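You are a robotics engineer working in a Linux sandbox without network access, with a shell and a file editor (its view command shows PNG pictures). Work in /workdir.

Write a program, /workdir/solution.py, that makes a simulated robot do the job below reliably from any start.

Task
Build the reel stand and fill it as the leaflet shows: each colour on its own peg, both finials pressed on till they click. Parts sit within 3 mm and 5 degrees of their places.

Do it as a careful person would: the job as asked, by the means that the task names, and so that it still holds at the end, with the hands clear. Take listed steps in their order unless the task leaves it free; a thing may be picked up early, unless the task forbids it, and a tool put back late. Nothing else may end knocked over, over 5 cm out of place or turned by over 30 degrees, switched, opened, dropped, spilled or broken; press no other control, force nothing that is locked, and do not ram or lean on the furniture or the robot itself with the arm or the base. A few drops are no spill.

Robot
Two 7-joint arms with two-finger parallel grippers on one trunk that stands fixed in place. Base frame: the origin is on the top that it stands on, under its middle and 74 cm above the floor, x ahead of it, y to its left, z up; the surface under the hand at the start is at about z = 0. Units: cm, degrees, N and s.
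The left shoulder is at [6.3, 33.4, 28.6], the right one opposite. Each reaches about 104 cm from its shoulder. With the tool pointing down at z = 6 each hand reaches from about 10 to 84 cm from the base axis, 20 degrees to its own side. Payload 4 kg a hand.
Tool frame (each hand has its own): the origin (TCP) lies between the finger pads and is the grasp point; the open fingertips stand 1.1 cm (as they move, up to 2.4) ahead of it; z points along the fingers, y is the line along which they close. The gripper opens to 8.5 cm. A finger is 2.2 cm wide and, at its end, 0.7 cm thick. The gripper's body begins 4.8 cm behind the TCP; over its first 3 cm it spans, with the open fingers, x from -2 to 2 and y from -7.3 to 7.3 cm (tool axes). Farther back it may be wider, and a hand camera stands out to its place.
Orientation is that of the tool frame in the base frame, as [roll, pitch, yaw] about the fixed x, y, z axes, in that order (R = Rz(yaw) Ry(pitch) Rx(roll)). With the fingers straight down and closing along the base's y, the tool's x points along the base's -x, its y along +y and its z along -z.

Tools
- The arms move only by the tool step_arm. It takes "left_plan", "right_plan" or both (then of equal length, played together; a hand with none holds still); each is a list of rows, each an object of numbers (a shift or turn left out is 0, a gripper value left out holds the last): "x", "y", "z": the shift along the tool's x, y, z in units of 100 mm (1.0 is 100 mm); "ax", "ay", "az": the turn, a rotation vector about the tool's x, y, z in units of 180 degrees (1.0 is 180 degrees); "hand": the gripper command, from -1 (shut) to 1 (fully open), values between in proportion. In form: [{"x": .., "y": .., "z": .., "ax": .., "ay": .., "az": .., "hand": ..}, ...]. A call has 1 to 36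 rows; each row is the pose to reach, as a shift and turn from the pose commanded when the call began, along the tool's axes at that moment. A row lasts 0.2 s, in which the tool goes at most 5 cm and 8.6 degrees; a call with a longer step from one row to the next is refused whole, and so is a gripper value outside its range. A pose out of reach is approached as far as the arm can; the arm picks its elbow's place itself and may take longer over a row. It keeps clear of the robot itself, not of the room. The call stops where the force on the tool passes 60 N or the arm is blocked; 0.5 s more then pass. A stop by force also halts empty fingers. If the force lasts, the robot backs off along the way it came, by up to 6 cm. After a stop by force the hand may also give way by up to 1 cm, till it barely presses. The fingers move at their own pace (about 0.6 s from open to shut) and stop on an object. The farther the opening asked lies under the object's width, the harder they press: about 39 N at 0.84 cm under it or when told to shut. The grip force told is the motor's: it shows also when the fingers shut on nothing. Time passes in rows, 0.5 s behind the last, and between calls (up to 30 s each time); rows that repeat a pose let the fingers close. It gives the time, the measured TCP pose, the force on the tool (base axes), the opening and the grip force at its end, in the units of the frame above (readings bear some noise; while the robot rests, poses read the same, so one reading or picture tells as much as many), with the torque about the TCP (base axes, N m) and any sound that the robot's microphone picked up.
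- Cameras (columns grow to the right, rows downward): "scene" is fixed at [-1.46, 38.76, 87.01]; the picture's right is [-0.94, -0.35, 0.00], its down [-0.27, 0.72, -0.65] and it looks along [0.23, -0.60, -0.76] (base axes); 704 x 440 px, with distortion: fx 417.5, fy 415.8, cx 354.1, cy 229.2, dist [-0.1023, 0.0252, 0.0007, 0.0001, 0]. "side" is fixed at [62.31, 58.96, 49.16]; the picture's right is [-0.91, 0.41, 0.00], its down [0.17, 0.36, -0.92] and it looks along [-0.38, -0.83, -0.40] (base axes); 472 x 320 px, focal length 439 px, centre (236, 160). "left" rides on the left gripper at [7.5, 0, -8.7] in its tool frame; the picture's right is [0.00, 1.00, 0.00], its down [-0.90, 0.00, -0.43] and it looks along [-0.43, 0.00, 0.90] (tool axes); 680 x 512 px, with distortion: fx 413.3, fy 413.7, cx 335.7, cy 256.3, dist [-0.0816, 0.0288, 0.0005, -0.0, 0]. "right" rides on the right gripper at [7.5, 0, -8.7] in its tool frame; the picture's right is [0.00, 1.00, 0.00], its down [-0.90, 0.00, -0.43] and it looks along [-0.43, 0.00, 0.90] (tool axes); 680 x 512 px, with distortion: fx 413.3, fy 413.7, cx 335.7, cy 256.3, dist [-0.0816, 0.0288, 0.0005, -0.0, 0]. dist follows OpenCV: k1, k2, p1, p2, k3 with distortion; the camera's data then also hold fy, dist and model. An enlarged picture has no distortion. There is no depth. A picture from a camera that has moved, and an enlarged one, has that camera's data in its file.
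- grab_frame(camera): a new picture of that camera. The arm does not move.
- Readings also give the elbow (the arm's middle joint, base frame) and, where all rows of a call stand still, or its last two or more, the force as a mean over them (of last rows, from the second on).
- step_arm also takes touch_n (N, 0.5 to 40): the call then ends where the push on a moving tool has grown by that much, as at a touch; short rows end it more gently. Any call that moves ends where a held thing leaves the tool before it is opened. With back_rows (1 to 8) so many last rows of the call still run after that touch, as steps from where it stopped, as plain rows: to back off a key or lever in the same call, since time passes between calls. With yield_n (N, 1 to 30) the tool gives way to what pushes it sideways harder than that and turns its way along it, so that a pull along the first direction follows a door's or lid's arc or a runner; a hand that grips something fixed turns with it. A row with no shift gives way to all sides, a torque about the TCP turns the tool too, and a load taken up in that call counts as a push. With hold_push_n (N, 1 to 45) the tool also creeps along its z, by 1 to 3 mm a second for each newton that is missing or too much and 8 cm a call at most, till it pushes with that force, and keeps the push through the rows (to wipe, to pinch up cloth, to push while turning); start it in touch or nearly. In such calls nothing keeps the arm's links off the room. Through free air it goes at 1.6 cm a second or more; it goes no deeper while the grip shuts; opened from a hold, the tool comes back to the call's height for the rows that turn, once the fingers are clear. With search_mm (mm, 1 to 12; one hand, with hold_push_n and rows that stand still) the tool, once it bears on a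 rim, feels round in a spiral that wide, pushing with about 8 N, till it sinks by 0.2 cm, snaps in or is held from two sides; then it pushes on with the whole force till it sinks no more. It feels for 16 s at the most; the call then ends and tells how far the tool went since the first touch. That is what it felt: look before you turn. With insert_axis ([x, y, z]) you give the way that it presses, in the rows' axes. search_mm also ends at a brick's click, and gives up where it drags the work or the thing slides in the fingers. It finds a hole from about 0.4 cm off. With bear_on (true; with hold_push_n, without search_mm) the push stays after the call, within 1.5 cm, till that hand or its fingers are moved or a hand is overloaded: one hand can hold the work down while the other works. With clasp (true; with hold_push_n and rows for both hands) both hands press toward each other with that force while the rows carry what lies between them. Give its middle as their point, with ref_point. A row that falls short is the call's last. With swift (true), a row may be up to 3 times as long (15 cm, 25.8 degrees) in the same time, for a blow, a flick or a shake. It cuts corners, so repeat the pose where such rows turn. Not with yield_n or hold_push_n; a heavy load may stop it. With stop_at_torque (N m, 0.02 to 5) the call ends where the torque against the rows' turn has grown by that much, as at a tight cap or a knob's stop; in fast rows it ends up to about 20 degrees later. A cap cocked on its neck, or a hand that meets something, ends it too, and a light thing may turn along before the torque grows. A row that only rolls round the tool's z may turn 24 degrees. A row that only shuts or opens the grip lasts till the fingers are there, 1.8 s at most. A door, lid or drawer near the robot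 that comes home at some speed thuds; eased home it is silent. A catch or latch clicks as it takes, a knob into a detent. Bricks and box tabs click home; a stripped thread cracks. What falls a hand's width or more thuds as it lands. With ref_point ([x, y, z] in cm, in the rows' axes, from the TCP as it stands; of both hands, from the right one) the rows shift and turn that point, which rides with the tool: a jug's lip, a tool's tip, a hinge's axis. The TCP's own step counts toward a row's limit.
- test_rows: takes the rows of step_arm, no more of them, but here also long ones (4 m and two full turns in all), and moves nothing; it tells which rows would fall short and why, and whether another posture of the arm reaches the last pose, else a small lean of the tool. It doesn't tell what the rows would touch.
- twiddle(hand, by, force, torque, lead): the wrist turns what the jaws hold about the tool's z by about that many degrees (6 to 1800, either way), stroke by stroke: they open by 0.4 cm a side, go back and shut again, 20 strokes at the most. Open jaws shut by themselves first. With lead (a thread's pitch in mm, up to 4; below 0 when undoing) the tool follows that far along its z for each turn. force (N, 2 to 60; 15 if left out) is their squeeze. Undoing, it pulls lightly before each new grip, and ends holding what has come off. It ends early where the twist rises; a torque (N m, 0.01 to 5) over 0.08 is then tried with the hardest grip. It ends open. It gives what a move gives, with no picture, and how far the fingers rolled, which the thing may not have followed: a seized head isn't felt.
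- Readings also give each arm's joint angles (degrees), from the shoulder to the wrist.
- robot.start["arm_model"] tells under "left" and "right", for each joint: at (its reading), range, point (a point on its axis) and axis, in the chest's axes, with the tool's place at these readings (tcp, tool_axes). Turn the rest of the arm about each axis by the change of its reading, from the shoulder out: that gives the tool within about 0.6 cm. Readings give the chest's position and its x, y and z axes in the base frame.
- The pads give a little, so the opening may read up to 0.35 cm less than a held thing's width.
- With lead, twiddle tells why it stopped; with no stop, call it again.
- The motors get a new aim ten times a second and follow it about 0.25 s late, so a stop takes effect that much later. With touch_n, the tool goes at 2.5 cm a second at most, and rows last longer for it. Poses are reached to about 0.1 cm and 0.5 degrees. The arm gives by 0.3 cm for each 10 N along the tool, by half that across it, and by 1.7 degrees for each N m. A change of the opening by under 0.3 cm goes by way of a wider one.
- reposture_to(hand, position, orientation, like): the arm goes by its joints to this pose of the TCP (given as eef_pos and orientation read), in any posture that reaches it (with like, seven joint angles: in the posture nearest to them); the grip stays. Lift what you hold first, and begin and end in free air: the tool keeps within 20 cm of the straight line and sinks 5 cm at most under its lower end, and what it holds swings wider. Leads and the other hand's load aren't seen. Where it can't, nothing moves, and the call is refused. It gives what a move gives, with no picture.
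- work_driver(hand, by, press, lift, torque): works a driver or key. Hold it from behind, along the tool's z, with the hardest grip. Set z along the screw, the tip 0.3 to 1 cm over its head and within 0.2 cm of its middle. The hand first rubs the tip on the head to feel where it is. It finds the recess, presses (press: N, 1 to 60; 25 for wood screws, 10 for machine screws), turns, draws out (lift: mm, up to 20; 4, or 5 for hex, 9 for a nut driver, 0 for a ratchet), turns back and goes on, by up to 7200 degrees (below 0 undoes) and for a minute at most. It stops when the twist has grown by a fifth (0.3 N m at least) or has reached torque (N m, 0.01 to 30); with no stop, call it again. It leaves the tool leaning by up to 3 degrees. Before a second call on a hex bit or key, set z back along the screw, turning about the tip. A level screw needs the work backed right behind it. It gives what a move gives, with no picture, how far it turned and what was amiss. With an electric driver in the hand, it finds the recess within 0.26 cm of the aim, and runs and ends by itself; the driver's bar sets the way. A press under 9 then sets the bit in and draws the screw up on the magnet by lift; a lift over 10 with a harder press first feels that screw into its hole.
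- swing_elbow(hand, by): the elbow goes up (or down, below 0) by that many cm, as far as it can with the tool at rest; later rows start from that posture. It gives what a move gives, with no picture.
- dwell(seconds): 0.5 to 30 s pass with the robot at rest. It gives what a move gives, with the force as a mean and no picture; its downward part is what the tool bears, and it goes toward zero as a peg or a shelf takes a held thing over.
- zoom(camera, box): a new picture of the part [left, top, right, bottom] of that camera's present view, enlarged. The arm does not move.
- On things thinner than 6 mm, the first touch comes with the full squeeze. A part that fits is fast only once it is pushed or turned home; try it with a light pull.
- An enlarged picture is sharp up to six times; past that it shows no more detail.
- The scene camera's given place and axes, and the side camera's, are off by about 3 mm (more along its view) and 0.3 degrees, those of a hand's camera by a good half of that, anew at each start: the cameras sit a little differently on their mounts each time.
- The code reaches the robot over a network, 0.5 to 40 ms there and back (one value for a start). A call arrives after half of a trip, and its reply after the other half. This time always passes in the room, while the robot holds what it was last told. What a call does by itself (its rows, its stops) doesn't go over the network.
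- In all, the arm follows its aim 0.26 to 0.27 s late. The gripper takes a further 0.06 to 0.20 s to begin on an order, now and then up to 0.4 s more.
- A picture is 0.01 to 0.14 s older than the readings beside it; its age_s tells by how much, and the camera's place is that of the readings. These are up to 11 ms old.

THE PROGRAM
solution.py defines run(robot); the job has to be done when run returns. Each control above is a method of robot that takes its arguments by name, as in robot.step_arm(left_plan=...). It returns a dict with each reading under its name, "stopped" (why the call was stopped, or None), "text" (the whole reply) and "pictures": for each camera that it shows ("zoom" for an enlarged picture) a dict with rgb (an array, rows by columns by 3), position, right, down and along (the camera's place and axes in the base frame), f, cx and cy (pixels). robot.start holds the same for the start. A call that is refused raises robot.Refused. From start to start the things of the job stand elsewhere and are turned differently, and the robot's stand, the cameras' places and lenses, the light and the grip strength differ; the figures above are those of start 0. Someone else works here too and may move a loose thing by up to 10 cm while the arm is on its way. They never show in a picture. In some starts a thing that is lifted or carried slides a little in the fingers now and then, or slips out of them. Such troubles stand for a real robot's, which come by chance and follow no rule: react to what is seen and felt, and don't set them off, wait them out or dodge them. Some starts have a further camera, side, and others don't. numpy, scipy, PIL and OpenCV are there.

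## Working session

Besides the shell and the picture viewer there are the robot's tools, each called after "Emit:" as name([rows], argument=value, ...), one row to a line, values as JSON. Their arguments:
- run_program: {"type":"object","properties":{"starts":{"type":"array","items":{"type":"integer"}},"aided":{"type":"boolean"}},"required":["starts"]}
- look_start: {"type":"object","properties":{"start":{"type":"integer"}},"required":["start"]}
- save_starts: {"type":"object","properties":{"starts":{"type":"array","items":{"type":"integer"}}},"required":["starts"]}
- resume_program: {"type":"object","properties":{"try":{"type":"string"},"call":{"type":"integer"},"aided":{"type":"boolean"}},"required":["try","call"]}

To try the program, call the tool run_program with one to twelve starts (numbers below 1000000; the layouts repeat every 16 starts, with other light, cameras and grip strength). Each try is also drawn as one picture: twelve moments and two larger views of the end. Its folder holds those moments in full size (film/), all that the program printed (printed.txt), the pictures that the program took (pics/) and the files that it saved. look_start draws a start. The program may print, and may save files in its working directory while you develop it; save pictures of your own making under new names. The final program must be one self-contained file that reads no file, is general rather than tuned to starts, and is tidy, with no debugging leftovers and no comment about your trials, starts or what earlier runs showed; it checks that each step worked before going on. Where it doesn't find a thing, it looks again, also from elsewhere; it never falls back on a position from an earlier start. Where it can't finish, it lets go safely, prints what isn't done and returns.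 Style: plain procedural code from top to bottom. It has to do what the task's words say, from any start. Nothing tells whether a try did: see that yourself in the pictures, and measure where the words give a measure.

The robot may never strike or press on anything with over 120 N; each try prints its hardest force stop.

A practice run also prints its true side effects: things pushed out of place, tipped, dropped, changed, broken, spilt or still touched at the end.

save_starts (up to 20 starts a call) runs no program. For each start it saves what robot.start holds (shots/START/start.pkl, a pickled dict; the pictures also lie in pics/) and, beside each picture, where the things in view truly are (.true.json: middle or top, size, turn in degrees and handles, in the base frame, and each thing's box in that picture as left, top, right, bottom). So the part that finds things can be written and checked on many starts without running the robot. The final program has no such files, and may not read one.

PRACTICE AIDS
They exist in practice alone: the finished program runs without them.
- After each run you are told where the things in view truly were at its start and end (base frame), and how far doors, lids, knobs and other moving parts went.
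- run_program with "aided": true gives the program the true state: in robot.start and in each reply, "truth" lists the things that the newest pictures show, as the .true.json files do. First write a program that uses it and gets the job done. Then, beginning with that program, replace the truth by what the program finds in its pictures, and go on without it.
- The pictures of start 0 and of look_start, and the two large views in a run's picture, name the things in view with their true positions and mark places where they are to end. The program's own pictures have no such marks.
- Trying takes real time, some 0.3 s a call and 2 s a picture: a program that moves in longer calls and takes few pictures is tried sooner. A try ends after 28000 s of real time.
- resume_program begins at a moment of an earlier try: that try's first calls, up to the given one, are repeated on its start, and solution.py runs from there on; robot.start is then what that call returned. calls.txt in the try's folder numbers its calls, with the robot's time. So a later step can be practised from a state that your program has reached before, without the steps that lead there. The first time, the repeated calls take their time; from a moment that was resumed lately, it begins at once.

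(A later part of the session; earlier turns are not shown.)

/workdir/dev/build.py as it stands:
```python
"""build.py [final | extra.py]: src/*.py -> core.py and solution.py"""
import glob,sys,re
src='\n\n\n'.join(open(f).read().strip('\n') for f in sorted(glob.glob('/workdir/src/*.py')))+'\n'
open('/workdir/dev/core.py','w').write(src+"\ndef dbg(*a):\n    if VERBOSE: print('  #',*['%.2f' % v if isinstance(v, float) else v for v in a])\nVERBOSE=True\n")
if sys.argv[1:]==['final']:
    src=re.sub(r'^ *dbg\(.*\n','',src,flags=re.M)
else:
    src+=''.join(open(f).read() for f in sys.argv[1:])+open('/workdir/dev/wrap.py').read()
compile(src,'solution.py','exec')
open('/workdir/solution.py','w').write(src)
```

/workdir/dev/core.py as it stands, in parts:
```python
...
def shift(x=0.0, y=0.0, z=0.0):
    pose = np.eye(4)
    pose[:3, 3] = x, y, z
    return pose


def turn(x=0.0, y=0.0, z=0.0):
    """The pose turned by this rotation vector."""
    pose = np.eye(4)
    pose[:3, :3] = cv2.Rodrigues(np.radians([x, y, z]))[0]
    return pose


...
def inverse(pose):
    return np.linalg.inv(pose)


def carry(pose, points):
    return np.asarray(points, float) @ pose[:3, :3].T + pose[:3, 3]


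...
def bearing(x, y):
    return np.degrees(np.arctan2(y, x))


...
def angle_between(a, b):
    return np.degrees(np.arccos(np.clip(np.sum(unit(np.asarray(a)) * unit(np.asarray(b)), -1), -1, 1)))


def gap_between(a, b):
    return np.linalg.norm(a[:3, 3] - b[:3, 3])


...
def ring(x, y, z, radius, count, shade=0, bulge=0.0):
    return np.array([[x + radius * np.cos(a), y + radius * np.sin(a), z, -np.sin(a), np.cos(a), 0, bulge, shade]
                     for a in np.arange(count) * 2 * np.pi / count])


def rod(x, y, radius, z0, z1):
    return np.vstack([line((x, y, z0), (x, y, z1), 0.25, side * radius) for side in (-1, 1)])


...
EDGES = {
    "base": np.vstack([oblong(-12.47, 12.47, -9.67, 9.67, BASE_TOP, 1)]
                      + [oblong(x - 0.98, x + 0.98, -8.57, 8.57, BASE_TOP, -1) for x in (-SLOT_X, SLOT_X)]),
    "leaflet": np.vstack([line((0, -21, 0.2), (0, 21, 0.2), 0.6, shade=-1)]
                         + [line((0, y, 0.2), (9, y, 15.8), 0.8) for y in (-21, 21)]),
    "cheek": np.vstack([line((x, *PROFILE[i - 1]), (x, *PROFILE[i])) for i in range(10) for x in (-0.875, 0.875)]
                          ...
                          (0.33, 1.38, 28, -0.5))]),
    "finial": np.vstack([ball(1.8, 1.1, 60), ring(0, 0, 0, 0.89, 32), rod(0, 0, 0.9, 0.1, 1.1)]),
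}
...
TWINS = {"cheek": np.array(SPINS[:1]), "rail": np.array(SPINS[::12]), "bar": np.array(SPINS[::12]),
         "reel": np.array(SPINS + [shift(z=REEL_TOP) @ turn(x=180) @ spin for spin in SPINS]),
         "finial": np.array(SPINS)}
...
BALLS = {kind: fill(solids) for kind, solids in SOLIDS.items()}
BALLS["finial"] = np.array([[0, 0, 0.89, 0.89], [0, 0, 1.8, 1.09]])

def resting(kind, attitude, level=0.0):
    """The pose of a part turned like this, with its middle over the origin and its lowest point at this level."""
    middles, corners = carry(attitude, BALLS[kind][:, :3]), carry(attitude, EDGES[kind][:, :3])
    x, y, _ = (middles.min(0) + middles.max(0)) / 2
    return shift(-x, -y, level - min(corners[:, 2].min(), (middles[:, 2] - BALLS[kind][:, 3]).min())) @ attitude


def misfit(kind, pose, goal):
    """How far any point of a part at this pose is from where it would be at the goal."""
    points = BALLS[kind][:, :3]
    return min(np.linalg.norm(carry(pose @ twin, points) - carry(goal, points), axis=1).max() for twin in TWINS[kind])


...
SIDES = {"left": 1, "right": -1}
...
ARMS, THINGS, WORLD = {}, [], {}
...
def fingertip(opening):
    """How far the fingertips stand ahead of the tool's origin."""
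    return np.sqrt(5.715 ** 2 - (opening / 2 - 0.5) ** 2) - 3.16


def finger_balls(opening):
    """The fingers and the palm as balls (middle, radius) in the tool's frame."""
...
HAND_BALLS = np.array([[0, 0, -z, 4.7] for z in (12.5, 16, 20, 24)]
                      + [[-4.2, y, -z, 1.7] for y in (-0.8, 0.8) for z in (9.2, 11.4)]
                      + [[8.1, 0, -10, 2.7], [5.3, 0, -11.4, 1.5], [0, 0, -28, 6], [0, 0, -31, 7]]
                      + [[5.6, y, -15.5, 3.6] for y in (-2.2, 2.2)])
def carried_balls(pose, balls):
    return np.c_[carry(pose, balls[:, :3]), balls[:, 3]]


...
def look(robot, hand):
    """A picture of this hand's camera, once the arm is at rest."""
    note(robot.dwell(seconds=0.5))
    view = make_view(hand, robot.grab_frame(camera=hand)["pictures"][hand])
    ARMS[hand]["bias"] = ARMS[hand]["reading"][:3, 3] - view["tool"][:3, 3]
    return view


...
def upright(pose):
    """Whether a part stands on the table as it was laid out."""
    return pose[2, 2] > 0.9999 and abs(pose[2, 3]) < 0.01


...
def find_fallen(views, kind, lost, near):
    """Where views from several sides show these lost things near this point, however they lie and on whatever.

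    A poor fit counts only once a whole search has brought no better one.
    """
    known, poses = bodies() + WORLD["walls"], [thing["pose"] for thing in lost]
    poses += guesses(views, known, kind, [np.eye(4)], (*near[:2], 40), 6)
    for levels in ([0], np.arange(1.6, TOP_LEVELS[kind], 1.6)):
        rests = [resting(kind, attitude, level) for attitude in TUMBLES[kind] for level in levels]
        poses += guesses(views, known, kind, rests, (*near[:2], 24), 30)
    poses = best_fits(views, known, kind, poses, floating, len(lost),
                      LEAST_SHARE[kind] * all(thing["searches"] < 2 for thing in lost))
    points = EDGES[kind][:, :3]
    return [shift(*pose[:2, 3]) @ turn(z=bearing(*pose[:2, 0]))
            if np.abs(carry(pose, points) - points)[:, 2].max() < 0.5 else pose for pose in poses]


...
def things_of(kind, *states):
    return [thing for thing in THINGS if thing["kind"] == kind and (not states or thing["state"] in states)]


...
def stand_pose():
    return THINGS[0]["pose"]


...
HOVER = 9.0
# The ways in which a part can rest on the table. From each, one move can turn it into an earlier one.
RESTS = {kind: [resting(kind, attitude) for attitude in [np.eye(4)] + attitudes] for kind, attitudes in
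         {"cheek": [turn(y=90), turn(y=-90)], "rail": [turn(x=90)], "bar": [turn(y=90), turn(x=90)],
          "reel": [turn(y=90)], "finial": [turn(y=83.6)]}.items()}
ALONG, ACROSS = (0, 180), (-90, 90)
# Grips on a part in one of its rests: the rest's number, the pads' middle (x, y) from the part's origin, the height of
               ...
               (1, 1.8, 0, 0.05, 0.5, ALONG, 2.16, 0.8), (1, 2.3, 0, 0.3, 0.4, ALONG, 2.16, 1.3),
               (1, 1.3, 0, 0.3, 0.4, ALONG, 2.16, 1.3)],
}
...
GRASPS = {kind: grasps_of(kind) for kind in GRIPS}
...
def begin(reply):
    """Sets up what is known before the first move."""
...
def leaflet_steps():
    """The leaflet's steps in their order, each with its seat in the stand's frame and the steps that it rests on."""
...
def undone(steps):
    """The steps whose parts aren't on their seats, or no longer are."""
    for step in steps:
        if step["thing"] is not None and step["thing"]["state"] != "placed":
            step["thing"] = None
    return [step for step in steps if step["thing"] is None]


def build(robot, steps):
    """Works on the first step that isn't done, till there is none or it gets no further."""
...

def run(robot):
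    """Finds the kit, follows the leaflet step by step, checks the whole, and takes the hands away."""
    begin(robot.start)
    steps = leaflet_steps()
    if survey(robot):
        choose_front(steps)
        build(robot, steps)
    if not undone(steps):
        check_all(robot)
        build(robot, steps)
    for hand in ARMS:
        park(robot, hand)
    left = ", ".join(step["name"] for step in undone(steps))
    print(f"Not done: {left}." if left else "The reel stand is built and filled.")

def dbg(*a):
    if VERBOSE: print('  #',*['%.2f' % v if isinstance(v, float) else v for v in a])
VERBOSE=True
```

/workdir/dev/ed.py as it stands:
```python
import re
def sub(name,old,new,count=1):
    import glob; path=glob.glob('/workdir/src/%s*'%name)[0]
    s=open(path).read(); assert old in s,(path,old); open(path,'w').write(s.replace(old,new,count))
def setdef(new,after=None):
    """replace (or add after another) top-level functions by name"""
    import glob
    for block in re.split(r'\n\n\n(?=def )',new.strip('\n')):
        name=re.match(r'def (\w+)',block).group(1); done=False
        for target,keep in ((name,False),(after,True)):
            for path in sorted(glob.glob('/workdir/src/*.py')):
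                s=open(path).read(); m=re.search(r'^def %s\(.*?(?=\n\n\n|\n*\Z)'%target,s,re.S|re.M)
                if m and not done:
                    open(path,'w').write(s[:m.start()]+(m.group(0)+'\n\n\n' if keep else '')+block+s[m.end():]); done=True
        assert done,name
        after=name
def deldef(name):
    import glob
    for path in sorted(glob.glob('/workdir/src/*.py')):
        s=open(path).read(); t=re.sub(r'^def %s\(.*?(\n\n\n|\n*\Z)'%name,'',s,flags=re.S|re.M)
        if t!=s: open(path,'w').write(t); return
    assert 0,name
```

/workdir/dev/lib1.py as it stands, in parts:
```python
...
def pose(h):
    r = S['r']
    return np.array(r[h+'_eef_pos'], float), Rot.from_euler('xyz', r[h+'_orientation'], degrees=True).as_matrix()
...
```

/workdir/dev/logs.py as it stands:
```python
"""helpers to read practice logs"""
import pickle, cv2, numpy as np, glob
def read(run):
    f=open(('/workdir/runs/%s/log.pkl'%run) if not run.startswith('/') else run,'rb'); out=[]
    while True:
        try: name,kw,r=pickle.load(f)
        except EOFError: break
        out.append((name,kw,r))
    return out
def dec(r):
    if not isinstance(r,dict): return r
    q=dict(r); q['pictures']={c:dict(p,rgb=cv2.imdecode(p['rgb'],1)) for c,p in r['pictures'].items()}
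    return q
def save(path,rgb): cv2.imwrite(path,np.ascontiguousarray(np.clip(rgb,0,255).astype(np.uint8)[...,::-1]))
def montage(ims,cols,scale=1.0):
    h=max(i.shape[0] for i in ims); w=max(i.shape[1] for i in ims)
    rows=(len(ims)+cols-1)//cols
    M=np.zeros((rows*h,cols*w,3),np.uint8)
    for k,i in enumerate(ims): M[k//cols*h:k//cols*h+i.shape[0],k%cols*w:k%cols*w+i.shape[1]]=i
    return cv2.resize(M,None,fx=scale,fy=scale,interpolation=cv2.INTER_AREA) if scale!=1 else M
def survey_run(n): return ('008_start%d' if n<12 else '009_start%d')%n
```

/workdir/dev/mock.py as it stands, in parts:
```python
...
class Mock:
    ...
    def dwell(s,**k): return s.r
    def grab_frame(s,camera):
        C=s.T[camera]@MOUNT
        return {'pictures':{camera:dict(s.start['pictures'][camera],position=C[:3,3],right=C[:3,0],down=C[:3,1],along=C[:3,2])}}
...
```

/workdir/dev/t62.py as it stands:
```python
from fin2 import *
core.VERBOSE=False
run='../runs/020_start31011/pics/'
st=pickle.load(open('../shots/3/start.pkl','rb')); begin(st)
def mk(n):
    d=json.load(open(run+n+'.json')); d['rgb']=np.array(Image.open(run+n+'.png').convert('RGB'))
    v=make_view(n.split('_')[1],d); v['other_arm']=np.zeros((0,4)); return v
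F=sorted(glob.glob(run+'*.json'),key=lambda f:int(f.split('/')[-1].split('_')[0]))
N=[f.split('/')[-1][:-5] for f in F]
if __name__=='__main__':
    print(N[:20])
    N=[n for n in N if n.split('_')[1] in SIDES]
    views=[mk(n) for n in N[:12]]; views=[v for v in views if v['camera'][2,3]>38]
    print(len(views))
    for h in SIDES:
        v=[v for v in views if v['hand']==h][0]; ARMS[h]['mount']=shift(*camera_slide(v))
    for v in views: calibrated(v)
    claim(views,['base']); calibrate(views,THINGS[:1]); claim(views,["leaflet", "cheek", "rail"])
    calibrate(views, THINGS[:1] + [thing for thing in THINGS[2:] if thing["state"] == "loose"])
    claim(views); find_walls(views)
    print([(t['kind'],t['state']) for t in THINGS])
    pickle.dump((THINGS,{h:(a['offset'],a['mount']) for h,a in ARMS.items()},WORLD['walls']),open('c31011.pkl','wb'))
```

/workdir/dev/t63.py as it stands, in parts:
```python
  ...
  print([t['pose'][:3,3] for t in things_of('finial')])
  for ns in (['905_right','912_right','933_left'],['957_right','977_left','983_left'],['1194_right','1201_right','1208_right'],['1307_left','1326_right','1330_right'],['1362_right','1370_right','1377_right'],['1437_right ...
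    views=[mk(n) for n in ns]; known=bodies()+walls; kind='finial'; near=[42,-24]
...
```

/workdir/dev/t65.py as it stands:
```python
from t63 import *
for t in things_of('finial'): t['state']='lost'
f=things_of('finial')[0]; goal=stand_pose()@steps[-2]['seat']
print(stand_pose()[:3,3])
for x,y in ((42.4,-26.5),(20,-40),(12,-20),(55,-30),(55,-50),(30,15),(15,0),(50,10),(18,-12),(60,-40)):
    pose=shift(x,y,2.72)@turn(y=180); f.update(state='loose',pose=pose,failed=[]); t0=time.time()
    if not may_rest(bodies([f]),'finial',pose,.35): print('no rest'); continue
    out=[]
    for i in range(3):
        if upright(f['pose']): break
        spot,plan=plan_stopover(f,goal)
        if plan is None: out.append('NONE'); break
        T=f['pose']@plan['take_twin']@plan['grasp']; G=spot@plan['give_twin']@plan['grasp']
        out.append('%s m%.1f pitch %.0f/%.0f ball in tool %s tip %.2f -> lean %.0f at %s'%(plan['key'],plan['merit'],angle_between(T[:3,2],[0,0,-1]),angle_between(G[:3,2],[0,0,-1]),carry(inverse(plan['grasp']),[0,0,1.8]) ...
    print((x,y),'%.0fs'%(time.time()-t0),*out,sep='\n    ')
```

```bash
cd /workdir/dev; python3 - <<'E'
from ed import *
sub('15','[[0, 0, 0.89, 0.89], [0, 0, 1.8, 1.09]]','[[0, 0, 0.89, 0.89], [0, 0, 1.68, 1.04]]')
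sub('15','ring(0, 0, 0, 0.89, 32), rod(0, 0, 0.9, 0.1, 1.1)])','rod(0, 0, 0.9, 0.1, 1.1), ring(0, 0, 0, 0.89, 32),\n                         ring(0, 0, 0, 0.3, 12, 1)])')
old='''# The ways in which a part can rest on the table. From each, one move can turn it into an earlier one.
RESTS = {kind: [resting(kind, attitude) for attitude in [np.eye(4)] + attitudes] for kind, attitudes in
         {"cheek": [turn(y=90), turn(y=-90)], "rail": [turn(x=90)], "bar": [turn(y=90), turn(x=90)],
          "reel": [turn(y=90)], "finial": [turn(y=83.6)]}.items()}
'''
sub('60',old,'')
sub('15','def misfit(',old.replace('[turn(y=83.6)]','[turn(y=83.6), turn(y=180)]')+'''

def evened(kind, pose):
    """The part's pose in the plain rest on the table that this pose comes close to, or else the pose itself."""
    points, middle = EDGES[kind][:, :3], BALLS[kind][:, :3].mean(0)
    error, rest, twin = min(((np.abs(carry(pose @ twin, points) - carry(rest, points))[:, 2].max(), rest, twin)
                             for rest in RESTS[kind] for twin in TWINS[kind]), key=lambda option: option[0])
    even = turn(z=bearing(*(pose @ twin @ inverse(rest))[:2, 0])) @ rest
    return shift(*(carry(pose @ twin, middle) - carry(even, middle))[:2]) @ even if error < 0.5 else pose


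def misfit(''')
sub('40','''    points = EDGES[kind][:, :3]
    return [shift(*pose[:2, 3]) @ turn(z=bearing(*pose[:2, 0]))
            if np.abs(carry(pose, points) - points)[:, 2].max() < 0.5 else pose for pose in poses]''','''    return [evened(kind, pose) for pose in poses]''')
sub('60','''(1, 1.3, 0, 0.3, 0.4, ALONG, 2.16, 1.3)],''','''(1, 1.3, 0, 0.3, 0.4, ALONG, 2.16, 1.3), (2, 0, 0, 0.05, 0.2, [0], 2.16, 1.2)],''')
E
python3 build.py final; python3 -c "
from sv import *
for k in RESTS: print(k,[(r[:3,3].round(3).tolist(),upright(r)) for r in RESTS[k]])
"; time python3 t65.py
```

```text
cheek [([0.0, 0.0, 0.0], np.True_), ([-8.618, 0.0, 0.885], np.False_), ([8.618, 0.0, 0.885], np.False_)]
rail [([0.0, 0.0, 0.0], np.True_), ([0.0, 2.288, 1.8], np.False_)]
bar [([0.0, 0.0, 0.0], np.True_), ([-1.1, 0.0, 12.0], np.False_), ([0.0, 1.1, 0.9], np.False_)]
reel [([0.0, 0.0, 0.0], np.True_), ([-2.2, 0.0, 1.43], np.False_)]
finial [([0.0, 0.0, 0.0], np.True_), ([-1.277, 0.0, 0.884], np.False_), ([-0.0, 0.0, 2.72], np.False_)]
[30.41 -2.59  0.  ]
(42.4, -26.5)
    0s
    NONE
(20, -40)
    0s
    NONE
(12, -20)
    0s
    NONE
(55, -30)
    0s
    NONE
(55, -50)
    0s
    NONE
(30, 15)
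    0s
    NONE
(15, 0)
    0s
    NONE
(50, 10)
    0s
    NONE
(18, -12)
    0s
    NONE
(60, -40)
    0s
    NONE
real	0m1.320s
user	0m1.478s
sys	0m0.036s
```

```bash
cd /workdir/dev; cat > t66.py <<'E'
from sv import *
kind='finial'; R=RESTS[kind]
for cost,w,g in GRASPS[kind]:
    out=[]
    for r in R[1:]:
        best=(-9,)
        for tw in TWINS[kind]:
            T=r@tw@g
            if T[2,2]>-.45 or abs(T[2,1])>.1: continue
            f=carried_balls(T,finger_balls(w+.5)); h=carried_balls(T,HAND_BALLS); f0=carried_balls(T,finger_balls(w))
            best=max(best,((f[:,2]-f[:,3]).min(),(f0[:,2]-f0[:,3]).min(),(h[:,2]-h[:,3]).min(),angle_between(T[:3,2],[0,0,-1])))
        out.append(np.array(best))
    if min(o[0] for o in out)>-9: print('%.2f'%cost,carry(inverse(g),[0,0,1.8])-[0,0,fingertip(w)],*out)
E
python3 t66.py
```

```text
1.10 [-0.02 -0.   -0.49] [ 0.14  0.12  6.01 36.  ] [-0.22 -0.24 -2.9  60.4 ]
1.15 [ 0.02 -0.   -0.49] [ 0.14  0.12  3.37 36.  ] [-0.22 -0.24  1.1  60.4 ]
1.20 [-0.09 -0.   -0.43] [ 0.14  0.12  3.89 48.  ] [-0.16 -0.19  0.12 48.4 ]
1.25 [ 0.09 -0.   -0.43] [ 0.14  0.12  0.53 48.  ] [-0.16 -0.19  3.51 48.4 ]
1.30 [-0.15 -0.   -0.43] [ 0.13  0.11  1.53 60.  ] [-0.07 -0.1   3.06 36.4 ]
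1.35 [ 0.15 -0.   -0.43] [ 0.13  0.11 -2.45 60.  ] [-0.07 -0.1   5.73 36.4 ]
1.50 [ 0.04  0.   -0.25] [ 0.11  0.1  -2.56 60.4 ] [ 0.14  0.12  6.01 36.  ]
1.55 [-0.04  0.   -0.25] [ 0.11  0.1   1.43 60.4 ] [ 0.14  0.12  3.37 36.  ]
1.60 [-0.52  0.   -0.55] [ 0.39  0.37  6.26 36.  ] [-0.69 -0.7  -3.36 60.4 ]
1.60 [ 0.29 -0.    0.04] [ 0.39  0.37  6.26 36.  ] [ 0.31  0.29 -2.37 60.4 ]
1.60 [-0.06 -0.   -0.15] [ 0.21  0.19  0.5  48.4 ] [ 0.14  0.12  3.89 48.  ]
1.65 [ 0.52 -0.   -0.55] [ 0.39  0.37  3.62 36.  ] [-0.69 -0.7   0.63 60.4 ]
1.65 [-0.29  0.    0.04] [ 0.39  0.37  3.62 36.  ] [ 0.31  0.29  1.63 60.4 ]
1.65 [ 0.06 -0.   -0.15] [ 0.21  0.19  3.89 48.4 ] [ 0.14  0.12  0.53 48.  ]
1.70 [-0.16 -0.   -0.11] [ 0.35  0.32  3.48 36.4 ] [ 0.13  0.11  1.53 60.  ]
1.70 [-0.57  0.   -0.58] [ 0.39  0.37  4.14 48.  ] [-0.62 -0.64 -0.33 48.4 ]
1.70 [ 0.1  -0.    0.16] [ 0.39  0.37  4.14 48.  ] [ 0.38  0.36  0.67 48.4 ]
1.75 [ 0.16 -0.   -0.11] [ 0.35  0.32  6.15 36.4 ] [ 0.13  0.11 -2.45 60.  ]
1.75 [ 0.57 -0.   -0.58] [ 0.39  0.37  0.78 48.  ] [-0.62 -0.64  3.06 48.4 ]
1.75 [-0.1  -0.    0.16] [ 0.39  0.37  0.78 48.  ] [ 0.38  0.36  4.05 48.4 ]
1.80 [-0.57  0.   -0.66] [ 0.38  0.36  1.78 60.  ] [-0.51 -0.53  2.62 36.4 ]
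1.80 [-0.07 -0.    0.21] [ 0.38  0.36  1.78 60.  ] [ 0.48  0.46  3.62 36.4 ]
1.85 [ 0.57 -0.   -0.66] [ 0.38  0.36 -2.2  60.  ] [-0.51 -0.53  5.29 36.4 ]
1.85 [ 0.07 -0.    0.21] [ 0.38  0.36 -2.2  60.  ] [ 0.48  0.46  6.29 36.4 ]
```

```bash
cd /workdir/dev; sed -i "s/^for t in things_of('finial'): t\['state'\]='lost'/WORLD.update(unknown=[],left_end=30)\nif len(sys.argv)>1: GRIPS['finial']=GRIPS['finial'][:-1]; GRASPS['finial']=grasps_of('finial')\n&/" t65.py; echo OLD; python3 t65.py old | head -16; echo NEW; time python3 t65.py
```

```text
OLD
[30.41 -2.59  0.  ]
(42.4, -26.5)
    16s
    ('right', 71) m-0.1 pitch 60/36 ball in tool [-0.29  0.    2.56] tip 2.53 -> lean 84 at [ 45.4  -25.22]
    ('right', 18) m1.5 pitch 48/36 ball in tool [-0.32 -0.    2.47] tip 2.53 -> lean 0 at [ 45.4  -25.22]
(20, -40)
    6s
    ('left', 74) m-0.3 pitch 48/48 ball in tool [ 0.1  -0.    2.69] tip 2.53 -> lean 84 at [ 44.   -26.72]
    ('right', 18) m1.5 pitch 48/36 ball in tool [-0.32 -0.    2.47] tip 2.53 -> lean 0 at [ 44.   -26.72]
(12, -20)
    12s
    ('left', 74) m-0.2 pitch 48/48 ball in tool [ 0.1  -0.    2.69] tip 2.53 -> lean 84 at [ 32.1 -37.1]
    ('right', 18) m1.5 pitch 48/36 ball in tool [-0.32 -0.    2.47] tip 2.53 -> lean 0 at [ 38.1 -40.1]
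(55, -30)
    17s
    ('left', 71) m-0.0 pitch 60/36 ball in tool [-0.29  0.    2.56] tip 2.53 -> lean 84 at [ 44.72 -30.  ]
NEW
[30.41 -2.59  0.  ]
(42.4, -26.5)
    20s
    ('left', 75) m0.1 pitch 48/48 ball in tool [-0.06 -0.    2.38] tip 2.53 -> lean 84 at [ 45.4  -25.22]
    ('right', 18) m1.5 pitch 48/36 ball in tool [-0.32 -0.    2.47] tip 2.53 -> lean 0 at [ 45.4  -25.22]
(20, -40)
    7s
    ('left', 80) m-0.2 pitch 48/48 ball in tool [ 0.06 -0.    2.38] tip 2.53 -> lean 84 at [ 44.   -26.72]
    ('right', 18) m1.5 pitch 48/36 ball in tool [-0.32 -0.    2.47] tip 2.53 -> lean 0 at [ 44.   -26.72]
(12, -20)
    15s
    ('left', 75) m0.0 pitch 48/48 ball in tool [-0.06 -0.    2.38] tip 2.53 -> lean 84 at [ 32.1 -37.1]
    ('right', 18) m1.5 pitch 48/36 ball in tool [-0.32 -0.    2.47] tip 2.53 -> lean 0 at [ 38.1 -40.1]
(55, -30)
    20s
    ('left', 75) m0.1 pitch 48/48 ball in tool [-0.06 -0.    2.38] tip 2.53 -> lean 84 at [ 44.72 -30.  ]
    ('right', 28) m1.2 pitch 24/60 ball in tool [-0.06  0.    1.91] tip 2.53 -> lean 0 at [ 44.72 -30.  ]
(55, -50)
    15s
    ('right', 79) m-0.1 pitch 60/36 ball in tool [-0.29  0.    2.56] tip 2.53 -> lean 84 at [ 49.9 -34.1]
    ('right', 18) m1.5 pitch 48/36 ball in tool [-0.32 -0.    2.47] tip 2.53 -> lean 0 at [ 49.9 -34.1]
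(30, 15)
    15s
    ('left', 80) m-0.1 pitch 48/48 ball in tool [ 0.06 -0.    2.38] tip 2.53 -> lean 84 at [45.   22.72]
    ('left', 18) m1.5 pitch 48/36 ball in tool [-0.32 -0.    2.47] tip 2.53 -> lean 0 at [45.   22.72]
(15, 0)
    6s
    ('left', 70) m0.2 pitch 36/60 ball in tool [-0.04  0.    2.28] tip 2.53 -> lean 84 at [ 49.72 -24.  ]
    ('right', 28) m1.2 pitch 24/60 ball in tool [-0.06  0.    1.91] tip 2.53 -> lean 0 at [ 49.72 -24.  ]
(50, 10)
    18s
    ('right', 79) m-0.1 pitch 60/36 ball in tool [-0.29  0.    2.56] tip 2.53 -> lean 84 at [47.    8.72]
    ('left', 18) m1.5 pitch 48/36 ball in tool [-0.32 -0.    2.47] tip 2.53 -> lean 0 at [47.    8.72]
(18, -12)
    50s
    ('left', 36) m0.9 pitch 0/0 ball in tool [0.   0.   1.66] tip 2.53 -> lean 180 at [ 18. -21.]
    ('right', 80) m-0.1 pitch 48/48 ball in tool [ 0.06 -0.    2.38] tip 2.53 -> lean 84 at [ 45.   -28.72]
    ('right', 18) m1.5 pitch 48/36 ball in tool [-0.32 -0.    2.47] tip 2.53 -> lean 0 at [ 45.   -28.72]
(60, -40)
    15s
    ('right', 75) m0.0 pitch 48/48 ball in tool [-0.06 -0.    2.38] tip 2.53 -> lean 84 at [ 48.9 -34.9]
    ('right', 18) m1.4 pitch 48/36 ball in tool [-0.32 -0.    2.47] tip 2.53 -> lean 0 at [ 48.9 -34.9]
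real	3m1.664s
user	2m58.407s
sys	0m0.797s
```

```bash
cd /workdir/dev; python3 - <<'E'
from ed import *
sub('60','(2, 0, 0, 0.05, 0.2, [0], 2.16, 1.2)','(2, 0, 0, 0.05, 0.2, [0], 2.16, 1.0)')
E
python3 build.py final; cat > t67.py <<'E'
from t63 import *
import base64,zlib
g=[l.split()[0] for l in open('../runs/020_start31011/calls.txt') if 'grab_frame' in l]
M=[n for n in N if not n.startswith('000')]
print(len(g),len(M),g[M.index('905_right')])
for t in things_of('finial'): t['state']='loose'
f=things_of('finial')[1]; f.update(state='lost',pose=shift(40,-26,5))
blob=base64.b64encode(zlib.compress(pickle.dumps((THINGS,cal,walls)))).decode()
open('x_res.py','w').write('''


def run(robot):
    import base64,zlib,pickle
    th,cal,walls=pickle.loads(zlib.decompress(base64.b64decode(%r)))
    r=dict(robot.dwell(seconds=0.5)); 
    for h in SIDES: ARMS[h]={}
    WORLD['first']={}
    r['pictures']={h:robot.grab_frame(camera=h)['pictures'][h] for h in SIDES}
    begin(r); THINGS[:]=th; WORLD.update(walls=walls,unknown=[],left_end=30)
    for h in cal: ARMS[h].update(offset=cal[h][0],mount=cal[h][1])
    for h in SIDES: look(robot,h)
    steps=leaflet_steps()
    for s in steps[:-2]: s['thing']=min(things_of(s['kind']),key=lambda t:gap_between(t['pose'],stand_pose()@s['seat']))
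    build(robot,steps)
    print([s['name'] for s in undone(steps)])
'''%blob)
print([t['pose'][:3,3] for t in things_of('finial')]); print(mk('889_right')['tool'][:3,3])
E
python3 t67.py; python3 build.py x_res.py
```

```text
181 181 845
[array([ 16.57, -42.01,   0.  ]), array([ 40., -26.,   5.])]
[ 30.54 -41.42   3.18]
```

Emit:
resume_program(try="020_start31011", call=844)

```text
start 31011: the program ran to its end; ended at 1457 s after 161 calls; force stops 0; side effects: none; picture: runs/021_start31011/film.png
truly, at the start (base frame, cm): reel stand base middle [30.4, -2.6, 0.9], turned -90.0 degrees; stepped cheek middle [35.5, -19.7, 8.4], turned -97.0 degrees; stepped cheek middle [22.6, -27.6, 8.4], turned -81.0 degrees; peg rail middle [30.6, 13.7, 2.2], turned 0.0 degrees; peg rail middle [28.4, 22.3, 2.2], turned 12.0 degrees; peg rail middle [30.2, 36.4, 2.2], turned -170.0 degrees; white thread reel middle [56.9, -28.8, 2.2], turned -17.0 degrees; grey thread reel middle [35.1, -29.4, 2.2], turned -39.0 degrees; brown thread reel middle [6.2, -14.9, 2.2], turned 110.0 degrees; black thread reel middle [57.5, -42.8, 2.2], turned -174.0 degrees; teal thread reel middle [46.2, -54.5, 2.2], turned -10.0 degrees; blue thread reel middle [41.0, -27.8, 2.2], turned -45.0 degrees; purple thread reel middle [16.8, -35.4, 2.2], turned 87.0 degrees; pink thread reel middle [14.9, -16.4, 2.2], turned 109.0 degrees; red thread reel middle [23.4, -39.9, 2.2], turned -92.0 degrees; orange thread reel middle [27.2, -48.7, 2.2], turned 17.0 degrees
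truly, at the end (base frame, cm): reel stand base middle [30.4, -2.6, 0.9], turned -90.0 degrees; stepped cheek middle [30.5, 8.0, 9.4], turned -90.0 degrees; stepped cheek middle [30.5, -13.0, 9.4], turned -90.0 degrees; peg rail middle [34.5, -2.6, 10.8], turned -90.0 degrees; peg rail middle [24.5, -2.5, 5.8], turned 90.0 degrees; peg rail middle [29.4, -2.6, 8.3], turned -90.0 degrees; white thread reel middle [24.5, 4.4, 7.0], turned 43.0 degrees; grey thread reel middle [24.6, -0.3, 7.0], turned 51.0 degrees; brown thread reel middle [24.6, -4.8, 7.0], turned -40.0 degrees; black thread reel middle [24.5, -9.5, 7.0], turned -104.0 degrees; teal thread reel middle [29.5, 4.3, 9.5], turned 14.0 degrees; blue thread reel middle [29.5, -0.3, 9.5], turned -27.0 degrees; purple thread reel middle [29.4, -4.9, 9.5], turned -137.0 degrees; pink thread reel middle [29.5, -9.5, 9.5], turned 35.0 degrees; red thread reel middle [34.6, 4.4, 12.0], turned -26.0 degrees; orange thread reel middle [34.5, -0.3, 12.0], turned -119.0 degrees
[]
real 374 s, cpu 40 s
```

```bash
cd /workdir; grep -v "genexpr\|dwell" runs/021_start31011/trace.txt | cut -c1-170 | sed 's/J\[[^]]*\]//' | grep -v "/look [lr] p" | head -120
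```

```text
1 t1210 run/run/call l p[11.13, 62.46, 42.93] F[0.6, -0.9, 0.7] w3.85 g0   
2 run/run/call grab_frame l
3 run/run/call grab_frame r
4 t1211 run/look/call r p[43.57, -19.5, 37.89] F[-0.5, 0.7, -0.3] w8.52 g0   
5 run/look/call grab_frame l
6 t1212 run/look/call l p[11.14, 62.46, 42.93] F[1.0, 0.2, -0.5] w3.85 g0   
7 run/look/call grab_frame r
   # way 1 6.00
8 t1213 travel/follow/call l p[11.14, 62.46, 42.93] F[-0.2, 0.3, -0.3] w3.85 g0   
   # way 1 6.00
10 t1215 travel/follow/call r p[43.57, -19.5, 37.89] F[0.6, 0.2, -1.2] w8.52 g0   
12 t1217 look_over/look/call r p[42.1, -26.23, 37.86] F[0.6, -0.1, 0.1] w8.50 g0   
13 look_over/look/call grab_frame r
   # way 1 6.00
14 t1218 travel/follow/call r p[42.1, -26.23, 37.87] F[-0.6, 0.7, 1.1] w8.50 g0   
19 t1228 look_over/look/call r p[51.06, -31.38, 37.91] F[0.2, -0.2, -0.4] w8.53 g0   
20 look_over/look/call grab_frame r
   # way 1 6.00
21 t1229 travel/follow/call r p[51.06, -31.38, 37.91] F[0.0, 0.1, -0.4] w8.53 g0   
26 t1239 look_over/look/call r p[33.97, -31.35, 37.91] F[0.6, 0.7, -0.5] w8.50 g0   
27 look_over/look/call grab_frame r
   # stand [ 0.09  0.04 -0.03] -0.02 [0.01 0.01 0.03 0.05] 0.78 433
   # found finial [ 42.44 -26.56   2.71] [ 0.   -0.01 -1.  ] 0.80
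   # STEP shift finial right ('right', 54) [ 42.44 -26.57   2.72] [-0.  0. -1.] [ 48.44 -25.3    0.88] [-0.99  0.    0.11]
   # way 1 5.79
28 t1266 travel/follow/call r p[33.96, -31.35, 37.91] F[0.3, -0.2, -0.3] w4.59 g0   
33 t1276 take/look/call r p[43.14, -27.77, 11.61] F[0.2, -0.6, 0.3] w4.59 g0   
34 take/look/call grab_frame r
35 t1277 take/follow/call r p[43.14, -27.77, 11.61] F[0.7, -0.1, 0.5] w4.59 g0   
36 t1282 glide/follow/call r p[43.12, -27.69, 2.88] F[0.0, 0.7, -0.1] w4.59 g0   
37 t1282 take/settle/call r p[43.02, -27.73, 2.66] F[-0.1, 0.6, -0.5] w4.59 g0   
38 t1284 set_opening/follow/call r p[43.06, -27.74, 2.69] F[0.0, -0.7, 0.0] w2.19 g39   
39 t1285 take/look/call r p[43.06, -27.74, 2.68] F[0.0, 0.7, -0.5] w2.19 g39   
40 take/look/call grab_frame r
   # gripped finial 1.00 59
41 t1287 glide/follow/call r p[43.13, -27.66, 7.69] F[-0.3, 0.1, 0.6] w2.19 g39   
   # way 1 2.69
42 t1287 travel/follow/call r p[43.12, -27.65, 7.65] F[-0.1, 0.3, -0.2] w2.19 g38   
47 t1298 set_down/look/call r p[48.43, -25.27, 7.21] F[1.0, 0.3, -0.5] w2.19 g39   
48 set_down/look/call grab_frame r
   # load [-0.06  0.    0.06  0.1  -0.05  0.37] 0.72 True 0.78 64 0
49 t1300 set_down/settle/call r p[48.47, -25.26, 6.29] F[0.1, 0.3, -0.8] w2.19 g39   
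50 t1302 glide/follow/call r p[48.47, -25.24, 2.9] F[0.1, -0.1, -0.8] w2.19 g39   
51 t1304 glide/follow/call r p[48.51, -25.23, 2.3] F[0.3, -0.4, 1.0] w2.19 g39  stopped in row 7 (right hand): the force on the tool changed
52 t1305 set_opening/follow/call r p[48.51, -25.23, 2.29] F[0.9, -1.5, 0.1] w3.80 g0   
53 t1307 glide/follow/call r p[48.53, -25.29, 11.29] F[0.7, -0.5, 0.1] w3.80 g0   
54 t1308 set_down/look/call r p[48.5, -25.28, 11.25] F[-1.1, -0.1, 0.5] w3.80 g0   
55 set_down/look/call grab_frame r
   # STEP shift finial right ('right', 17) [ 48.69 -25.23   0.88] [-0.99  0.    0.11] [ 48.69 -25.23   0.  ] [0. 0. 1.]
   # way 1 0.69
56 t1311 travel/follow/call r p[48.51, -25.28, 11.25] F[-0.2, 0.8, -0.8] w4.60 g0   
67 t1334 take/look/call r p[49.06, -29.23, 11.07] F[-0.1, 0.1, 0.2] w4.60 g0   
68 take/look/call grab_frame r
69 t1335 take/follow/call r p[48.99, -29.13, 11.07] F[0.6, -0.4, -0.2] w4.60 g0   
70 t1340 glide/follow/call r p[49.0, -29.2, 2.4] F[-0.6, 0.5, 0.5] w4.60 g0   
71 t1340 take/settle/call r p[49.01, -29.17, 2.04] F[-0.3, -0.7, 0.4] w4.60 g0   
72 t1342 set_opening/follow/call r p[49.02, -29.19, 2.16] F[1.4, -1.3, 3.4] w1.98 g39   
73 t1343 take/look/call r p[49.02, -29.19, 2.16] F[1.8, 0.0, 2.5] w1.98 g39   
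74 take/look/call grab_frame r
   # gripped finial 1.00 40
75 t1345 glide/follow/call r p[49.08, -29.18, 7.13] F[0.1, 0.0, -0.1] w1.98 g38   
   # way 1 0.69
76 t1346 travel/follow/call r p[49.07, -29.18, 7.09] F[0.5, -0.4, 0.1] w1.98 g39   
83 t1361 set_down/look/call r p[49.27, -25.83, 9.08] F[0.0, 0.0, -0.1] w1.98 g39   
84 set_down/look/call grab_frame r
   # load [-0.02  0.    0.05 -0.35 -0.   -1.26] 0.77 True 0.86 47 0
85 t1362 set_down/settle/call r p[49.32, -25.86, 8.09] F[0.4, -0.8, 0.0] w1.98 g39   
86 t1365 glide/follow/call r p[49.3, -25.87, 4.68] F[-0.8, -0.4, 0.7] w1.98 g38   
87 t1366 glide/follow/call r p[49.35, -25.85, 4.1] F[-0.1, 0.6, 1.0] w1.98 g39  stopped in row 7 (right hand): the force on the tool changed
88 t1368 set_opening/follow/call r p[49.34, -25.85, 4.1] F[-0.3, 0.5, -1.2] w3.73 g0   
89 t1370 glide/follow/call r p[49.37, -25.9, 13.23] F[-0.1, -0.3, 0.0] w3.73 g0   
90 t1371 set_down/look/call r p[49.38, -25.89, 13.2] F[-0.1, 0.1, 0.4] w3.73 g0   
91 set_down/look/call grab_frame r
   # STEP left finial right ('right', 0) [ 48.81 -25.3 ] None
   # way 1 5.78
92 t1372 travel/follow/call r p[49.37, -25.89, 13.2] F[0.4, 0.5, 0.4] w4.54 g0   
95 t1377 take/look/call r p[48.82, -25.29, 11.93] F[-0.1, -0.3, 0.2] w4.54 g0   
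96 take/look/call grab_frame r
97 t1378 take/follow/call r p[48.82, -25.29, 11.94] F[0.5, -0.1, -0.5] w4.54 g0   
98 t1382 glide/follow/call r p[48.69, -25.41, 3.18] F[0.3, -0.7, -0.8] w4.54 g0   
99 t1383 take/settle/call r p[48.84, -25.31, 2.91] F[-0.2, 0.1, -0.9] w4.54 g0   
100 t1384 set_opening/follow/call r p[48.83, -25.3, 2.91] F[1.2, 0.4, 0.8] w2.17 g38   
101 t1385 take/look/call r p[48.84, -25.31, 2.91] F[0.2, 0.3, -0.3] w2.17 g39   
102 take/look/call grab_frame r
   # gripped finial 0.88 59
103 t1387 glide/follow/call r p[48.85, -25.38, 7.93] F[1.0, 0.3, -0.7] w2.17 g39   
   # way 1 2.11
104 t1388 travel/follow/call r p[48.82, -25.38, 7.89] F[0.7, -0.1, -1.0] w2.17 g39   
109 t1394 insert/look/call r p[38.1, 8.02, 23.74] F[0.9, -0.8, -0.1] w2.17 g39   
110 insert/look/call grab_frame r
   # load [-0.01  0.    0.02 -0.26 -0.37  1.4 ] 0.82 True 0.87 60 0
   # stand [-0.05 -0.02  0.08] -0.01 [0.   0.01 0.01 0.03] 0.82 529
   # carrier [-0.01  0.01] 0.03 0.74 139
111 t1396 glide/follow/call r p[38.04, 8.03, 21.99] F[0.1, -0.6, -0.4] w2.17 g39   
112 t1397 insert/settle/call r p[38.02, 8.04, 21.46] F[-0.8, 0.1, -0.3] w2.17 g39   
113 t1398 insert/look/call r p[38.01, 8.03, 21.47] F[-0.4, -1.0, 0.1] w2.17 g39   
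114 insert/look/call grab_frame r
   # load [ 0. -0.  0.  0.  0. -0.] 0.76 False 0.76 60 0
   # stand [ 0.01  0.01 -0.08] -0.04 [0.   0.01 0.01 0.03] 0.82 482
   # carrier [-0.03 -0.02] 0.06 0.73 128
115 t1400 lower_home/settle/call r p[38.01, 7.97, 20.86] F[-0.3, -0.1, -0.8] w2.17 g39   
116 t1401 lower_home/settle/call r p[38.0, 8.0, 20.52] F[0.6, -0.2, -0.3] w2.17 g39   
117 t1403 glide/follow/call r p[37.99, 8.0, 19.6] F[-0.4, -1.6, 0.4] w2.17 g39  stopped in row 9 (right hand): the force on the tool changed b
118 t1404 lower_home/look/call r p[37.99, 8.0, 19.6] F[0.0, -0.5, 1.1] w2.17 g38   
119 lower_home/look/call grab_frame r
   # load [ 0.02  0.01 -0.04  0.23 -2.64  0.16] 0.72 True 0.77 48 0
   # left 0.02 0.02 True
120 t1407 set_opening/follow/call r p[37.99, 8.0, 19.6] F[-0.1, -0.2, -0.6] w3.72 g0   
121 t1409 glide/follow/call r p[38.05, 7.91, 28.58] F[0.3, -0.6, 0.3] w3.72 g0   
122 t1410 advance/look/call r p[38.03, 7.92, 28.55] F[-0.6, 0.3, 0.5] w3.72 g0   
123 advance/look/call grab_frame r
   # stand [0.   0.04 0.08] -0.05 [0.   0.   0.01 0.02] 0.85 764
   # seated left finial [-0.02  0.04 -0.12] [0. 0. 0.] -0.12 [0. 0. 0.] 0.88 58
   # STEP right finial right ('right', 6) [ 16.58 -41.99] None
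   # way 1 4.94
124 t1412 travel/follow/call r p[38.04, 7.92, 28.55] F[-0.1, 0.2, 0.4] w4.50 g0   
132 t1422 take/look/call r p[17.25, -42.47, 12.2] F[0.5, -0.4, -0.4] w4.50 g0   
133 take/look/call grab_frame r
134 t1423 take/follow/call r p[17.25, -42.47, 12.19] F[-0.3, -0.3, 0.0] w4.50 g0   
135 t1427 glide/follow/call r p[17.19, -42.32, 3.51] F[-0.6, -1.0, 0.3] w4.50 g0   
```

```bash
cd /workdir/dev; python3 build.py x_inject.py; cat st.py; cat tr.py
```

```text
"""st.py run... [-a]: one line per STEP (only eventful ones unless -a)"""
import sys,re
ALL='-a' in sys.argv
for run in [a for a in sys.argv[1:] if a[0]!='-']:
    n=0; cur=''; odd=False; out=[]
    def flush():
        if cur and (odd or ALL): out.append(cur)
    for l in open('/workdir/runs/%s/trace.txt'%run):
        m=re.match(r'(\d+) ',l)
        if m: n=int(m.group(1))
        w=l.split(); add=''
        if l.startswith('   # STEP'):
            flush()
            m=re.match(r"   # STEP (\w+) (\w+) (\w+) \('\w+', (\d+)\) (.*)",l); cur='%d %s %s %s%s'%(n,m.group(1),m.group(2)[:3],m.group(3)[0],m.group(4)); odd=m.group(1)=='shift'
            if odd:
                v=[[float(x) for x in g.split()] for g in re.findall(r'\[([^\]]*)\]',m.group(5))]; cur+=' (%.0f,%.0f,%.1f|%.1f,%.1f,%.1f)>(%.0f,%.0f|%.0f)'%(*v[0],*v[1],*v[2][:2],v[3][2])
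            cur+=':'
        elif l.startswith('   # left'):
            odd|=' <' in cur and ' fin ' not in cur; cur+=' <%s %s%s>'%(w[2],w[3],' click' if w[4]=='True' else '')
        elif l.startswith('   # seated'):
            m=re.search(r'\] (-?[\d.]+) \[.*\] ([\d.]+) (\d+)',l); cur+=' S%s/%s/%s'%m.groups(); odd|=float(m.group(1))>0.3 or float(m.group(2))<0.6
        elif 'no way' in l: add=' noway'
        elif 'REFUSED' in l: add=' REFUSED@%d'%n
        elif 'left the tool' in l: add=' SLIP@%d'%n
        elif l.startswith('   # DROP'): add=' DROP@%d'%n
        elif l.startswith('   # SKIP'): add=' SKIP@%d'%n
        elif l.startswith('   # home'): add=' home'+w[-1]
        elif l.startswith('   # nudge'): add=' nudge@%d'%n
        elif 'feel_for' in l: add=' feel'
        elif 'stopped' in l and 'as much as was asked' not in l: add=' STOP@%d'%n
        elif 'take/glide' in l and 'as was asked' in l: add=' taketouch@%d'%n
        elif l.startswith('   # load'):
            v=[float(x) for x in re.search(r'\[(.*)\]',l).group(1).split()]; d=sum(x*x for x in v[:3])**.5; a=sum(x*x for x in v[3:])**.5
            if d>.12 or a>1.5 or float(w[-3])<.55: add=' L%s>%s(%.2f,%.0f)@%d'%(w[-5],w[-3],d,a,n)
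        elif l.startswith('   # stand') and float(w[-2])<0.6 and ' st0' not in cur[-18:]: add=' st%s/%s@%d'%(w[-2],w[-1],n)
        elif l.startswith('   # found') and ':' in cur and w[2]!='leaflet': cur+=' f:%s%s'%(w[2][:3],w[-1])
        elif l.startswith('   # doubtful') and w[2]!='leaflet': cur+=' ?%s%s'%(w[2][:3],w[-2]); odd|=float(w[-2])<0.5
        elif 'look_over/look' in l and 'grab' in l: add=' o'
        if 'heard' in l and 'snap' not in l: add+=' '+re.search(r'heard: (\w+)',l).group(1)
        if add: cur+=add; odd=True
    flush(); print('==',run); print('\n'.join(re.sub(r'( noway){2,}',lambda m:' noway*%d'%(len(m.group(0))//6),o)[:500] for o in out))
"""tr.py run [from [to]] [-c] [-j] : compact trace"""
import sys,re,glob
a=[x for x in sys.argv[1:] if not x.startswith('-')]; only='-c' in sys.argv; J='-j' in sys.argv
lo=int(a[1]) if len(a)>1 else 0; hi=int(a[2]) if len(a)>2 else 1e9; n=0
for l in open('/workdir/runs/%s/trace.txt'%a[0]):
    l=l.rstrip()
    m=re.match(r'(\d+) ',l)
    if m: n=int(m.group(1))
    if not lo<=n<=hi: continue
    k=re.match(r'(.*) (J\[[^\]]*\]) (.*?) ?(\[[\'"].*)?$',l+' ')
    extra=''
    if k:
        extra=(k.group(4) or k.group(3)).strip()
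        extra=re.sub(r'stopped in row \d+ \(\w+ hand\): ','STOP ',extra)
        extra=re.sub(r'; the commanded pose (now lies.*?tool got|is now the measured one)','',extra).replace('STOP the force on the tool changed by as much as was asked','TOUCH')
        extra=re.sub(r"'hardest press[^']*', 'stops so far: \d+'",'',extra).replace('[]','')
        l=k.group(1)+(' '+k.group(2) if J else '')+' '+extra
    if m and ('grab_frame' in l or 'look/call' in l) and not extra: continue
    if m and only and extra in('','["TOUCH"]') and 'REFUSED' not in l: continue
    l=l.replace('/follow','').replace('/call','').replace('do_step/','').replace(', ',' '); l=re.sub(r' +',' ',l).replace('[ ','[').replace(' ]',']')
    print((l if m else '%d'%n+l)[:300])
```

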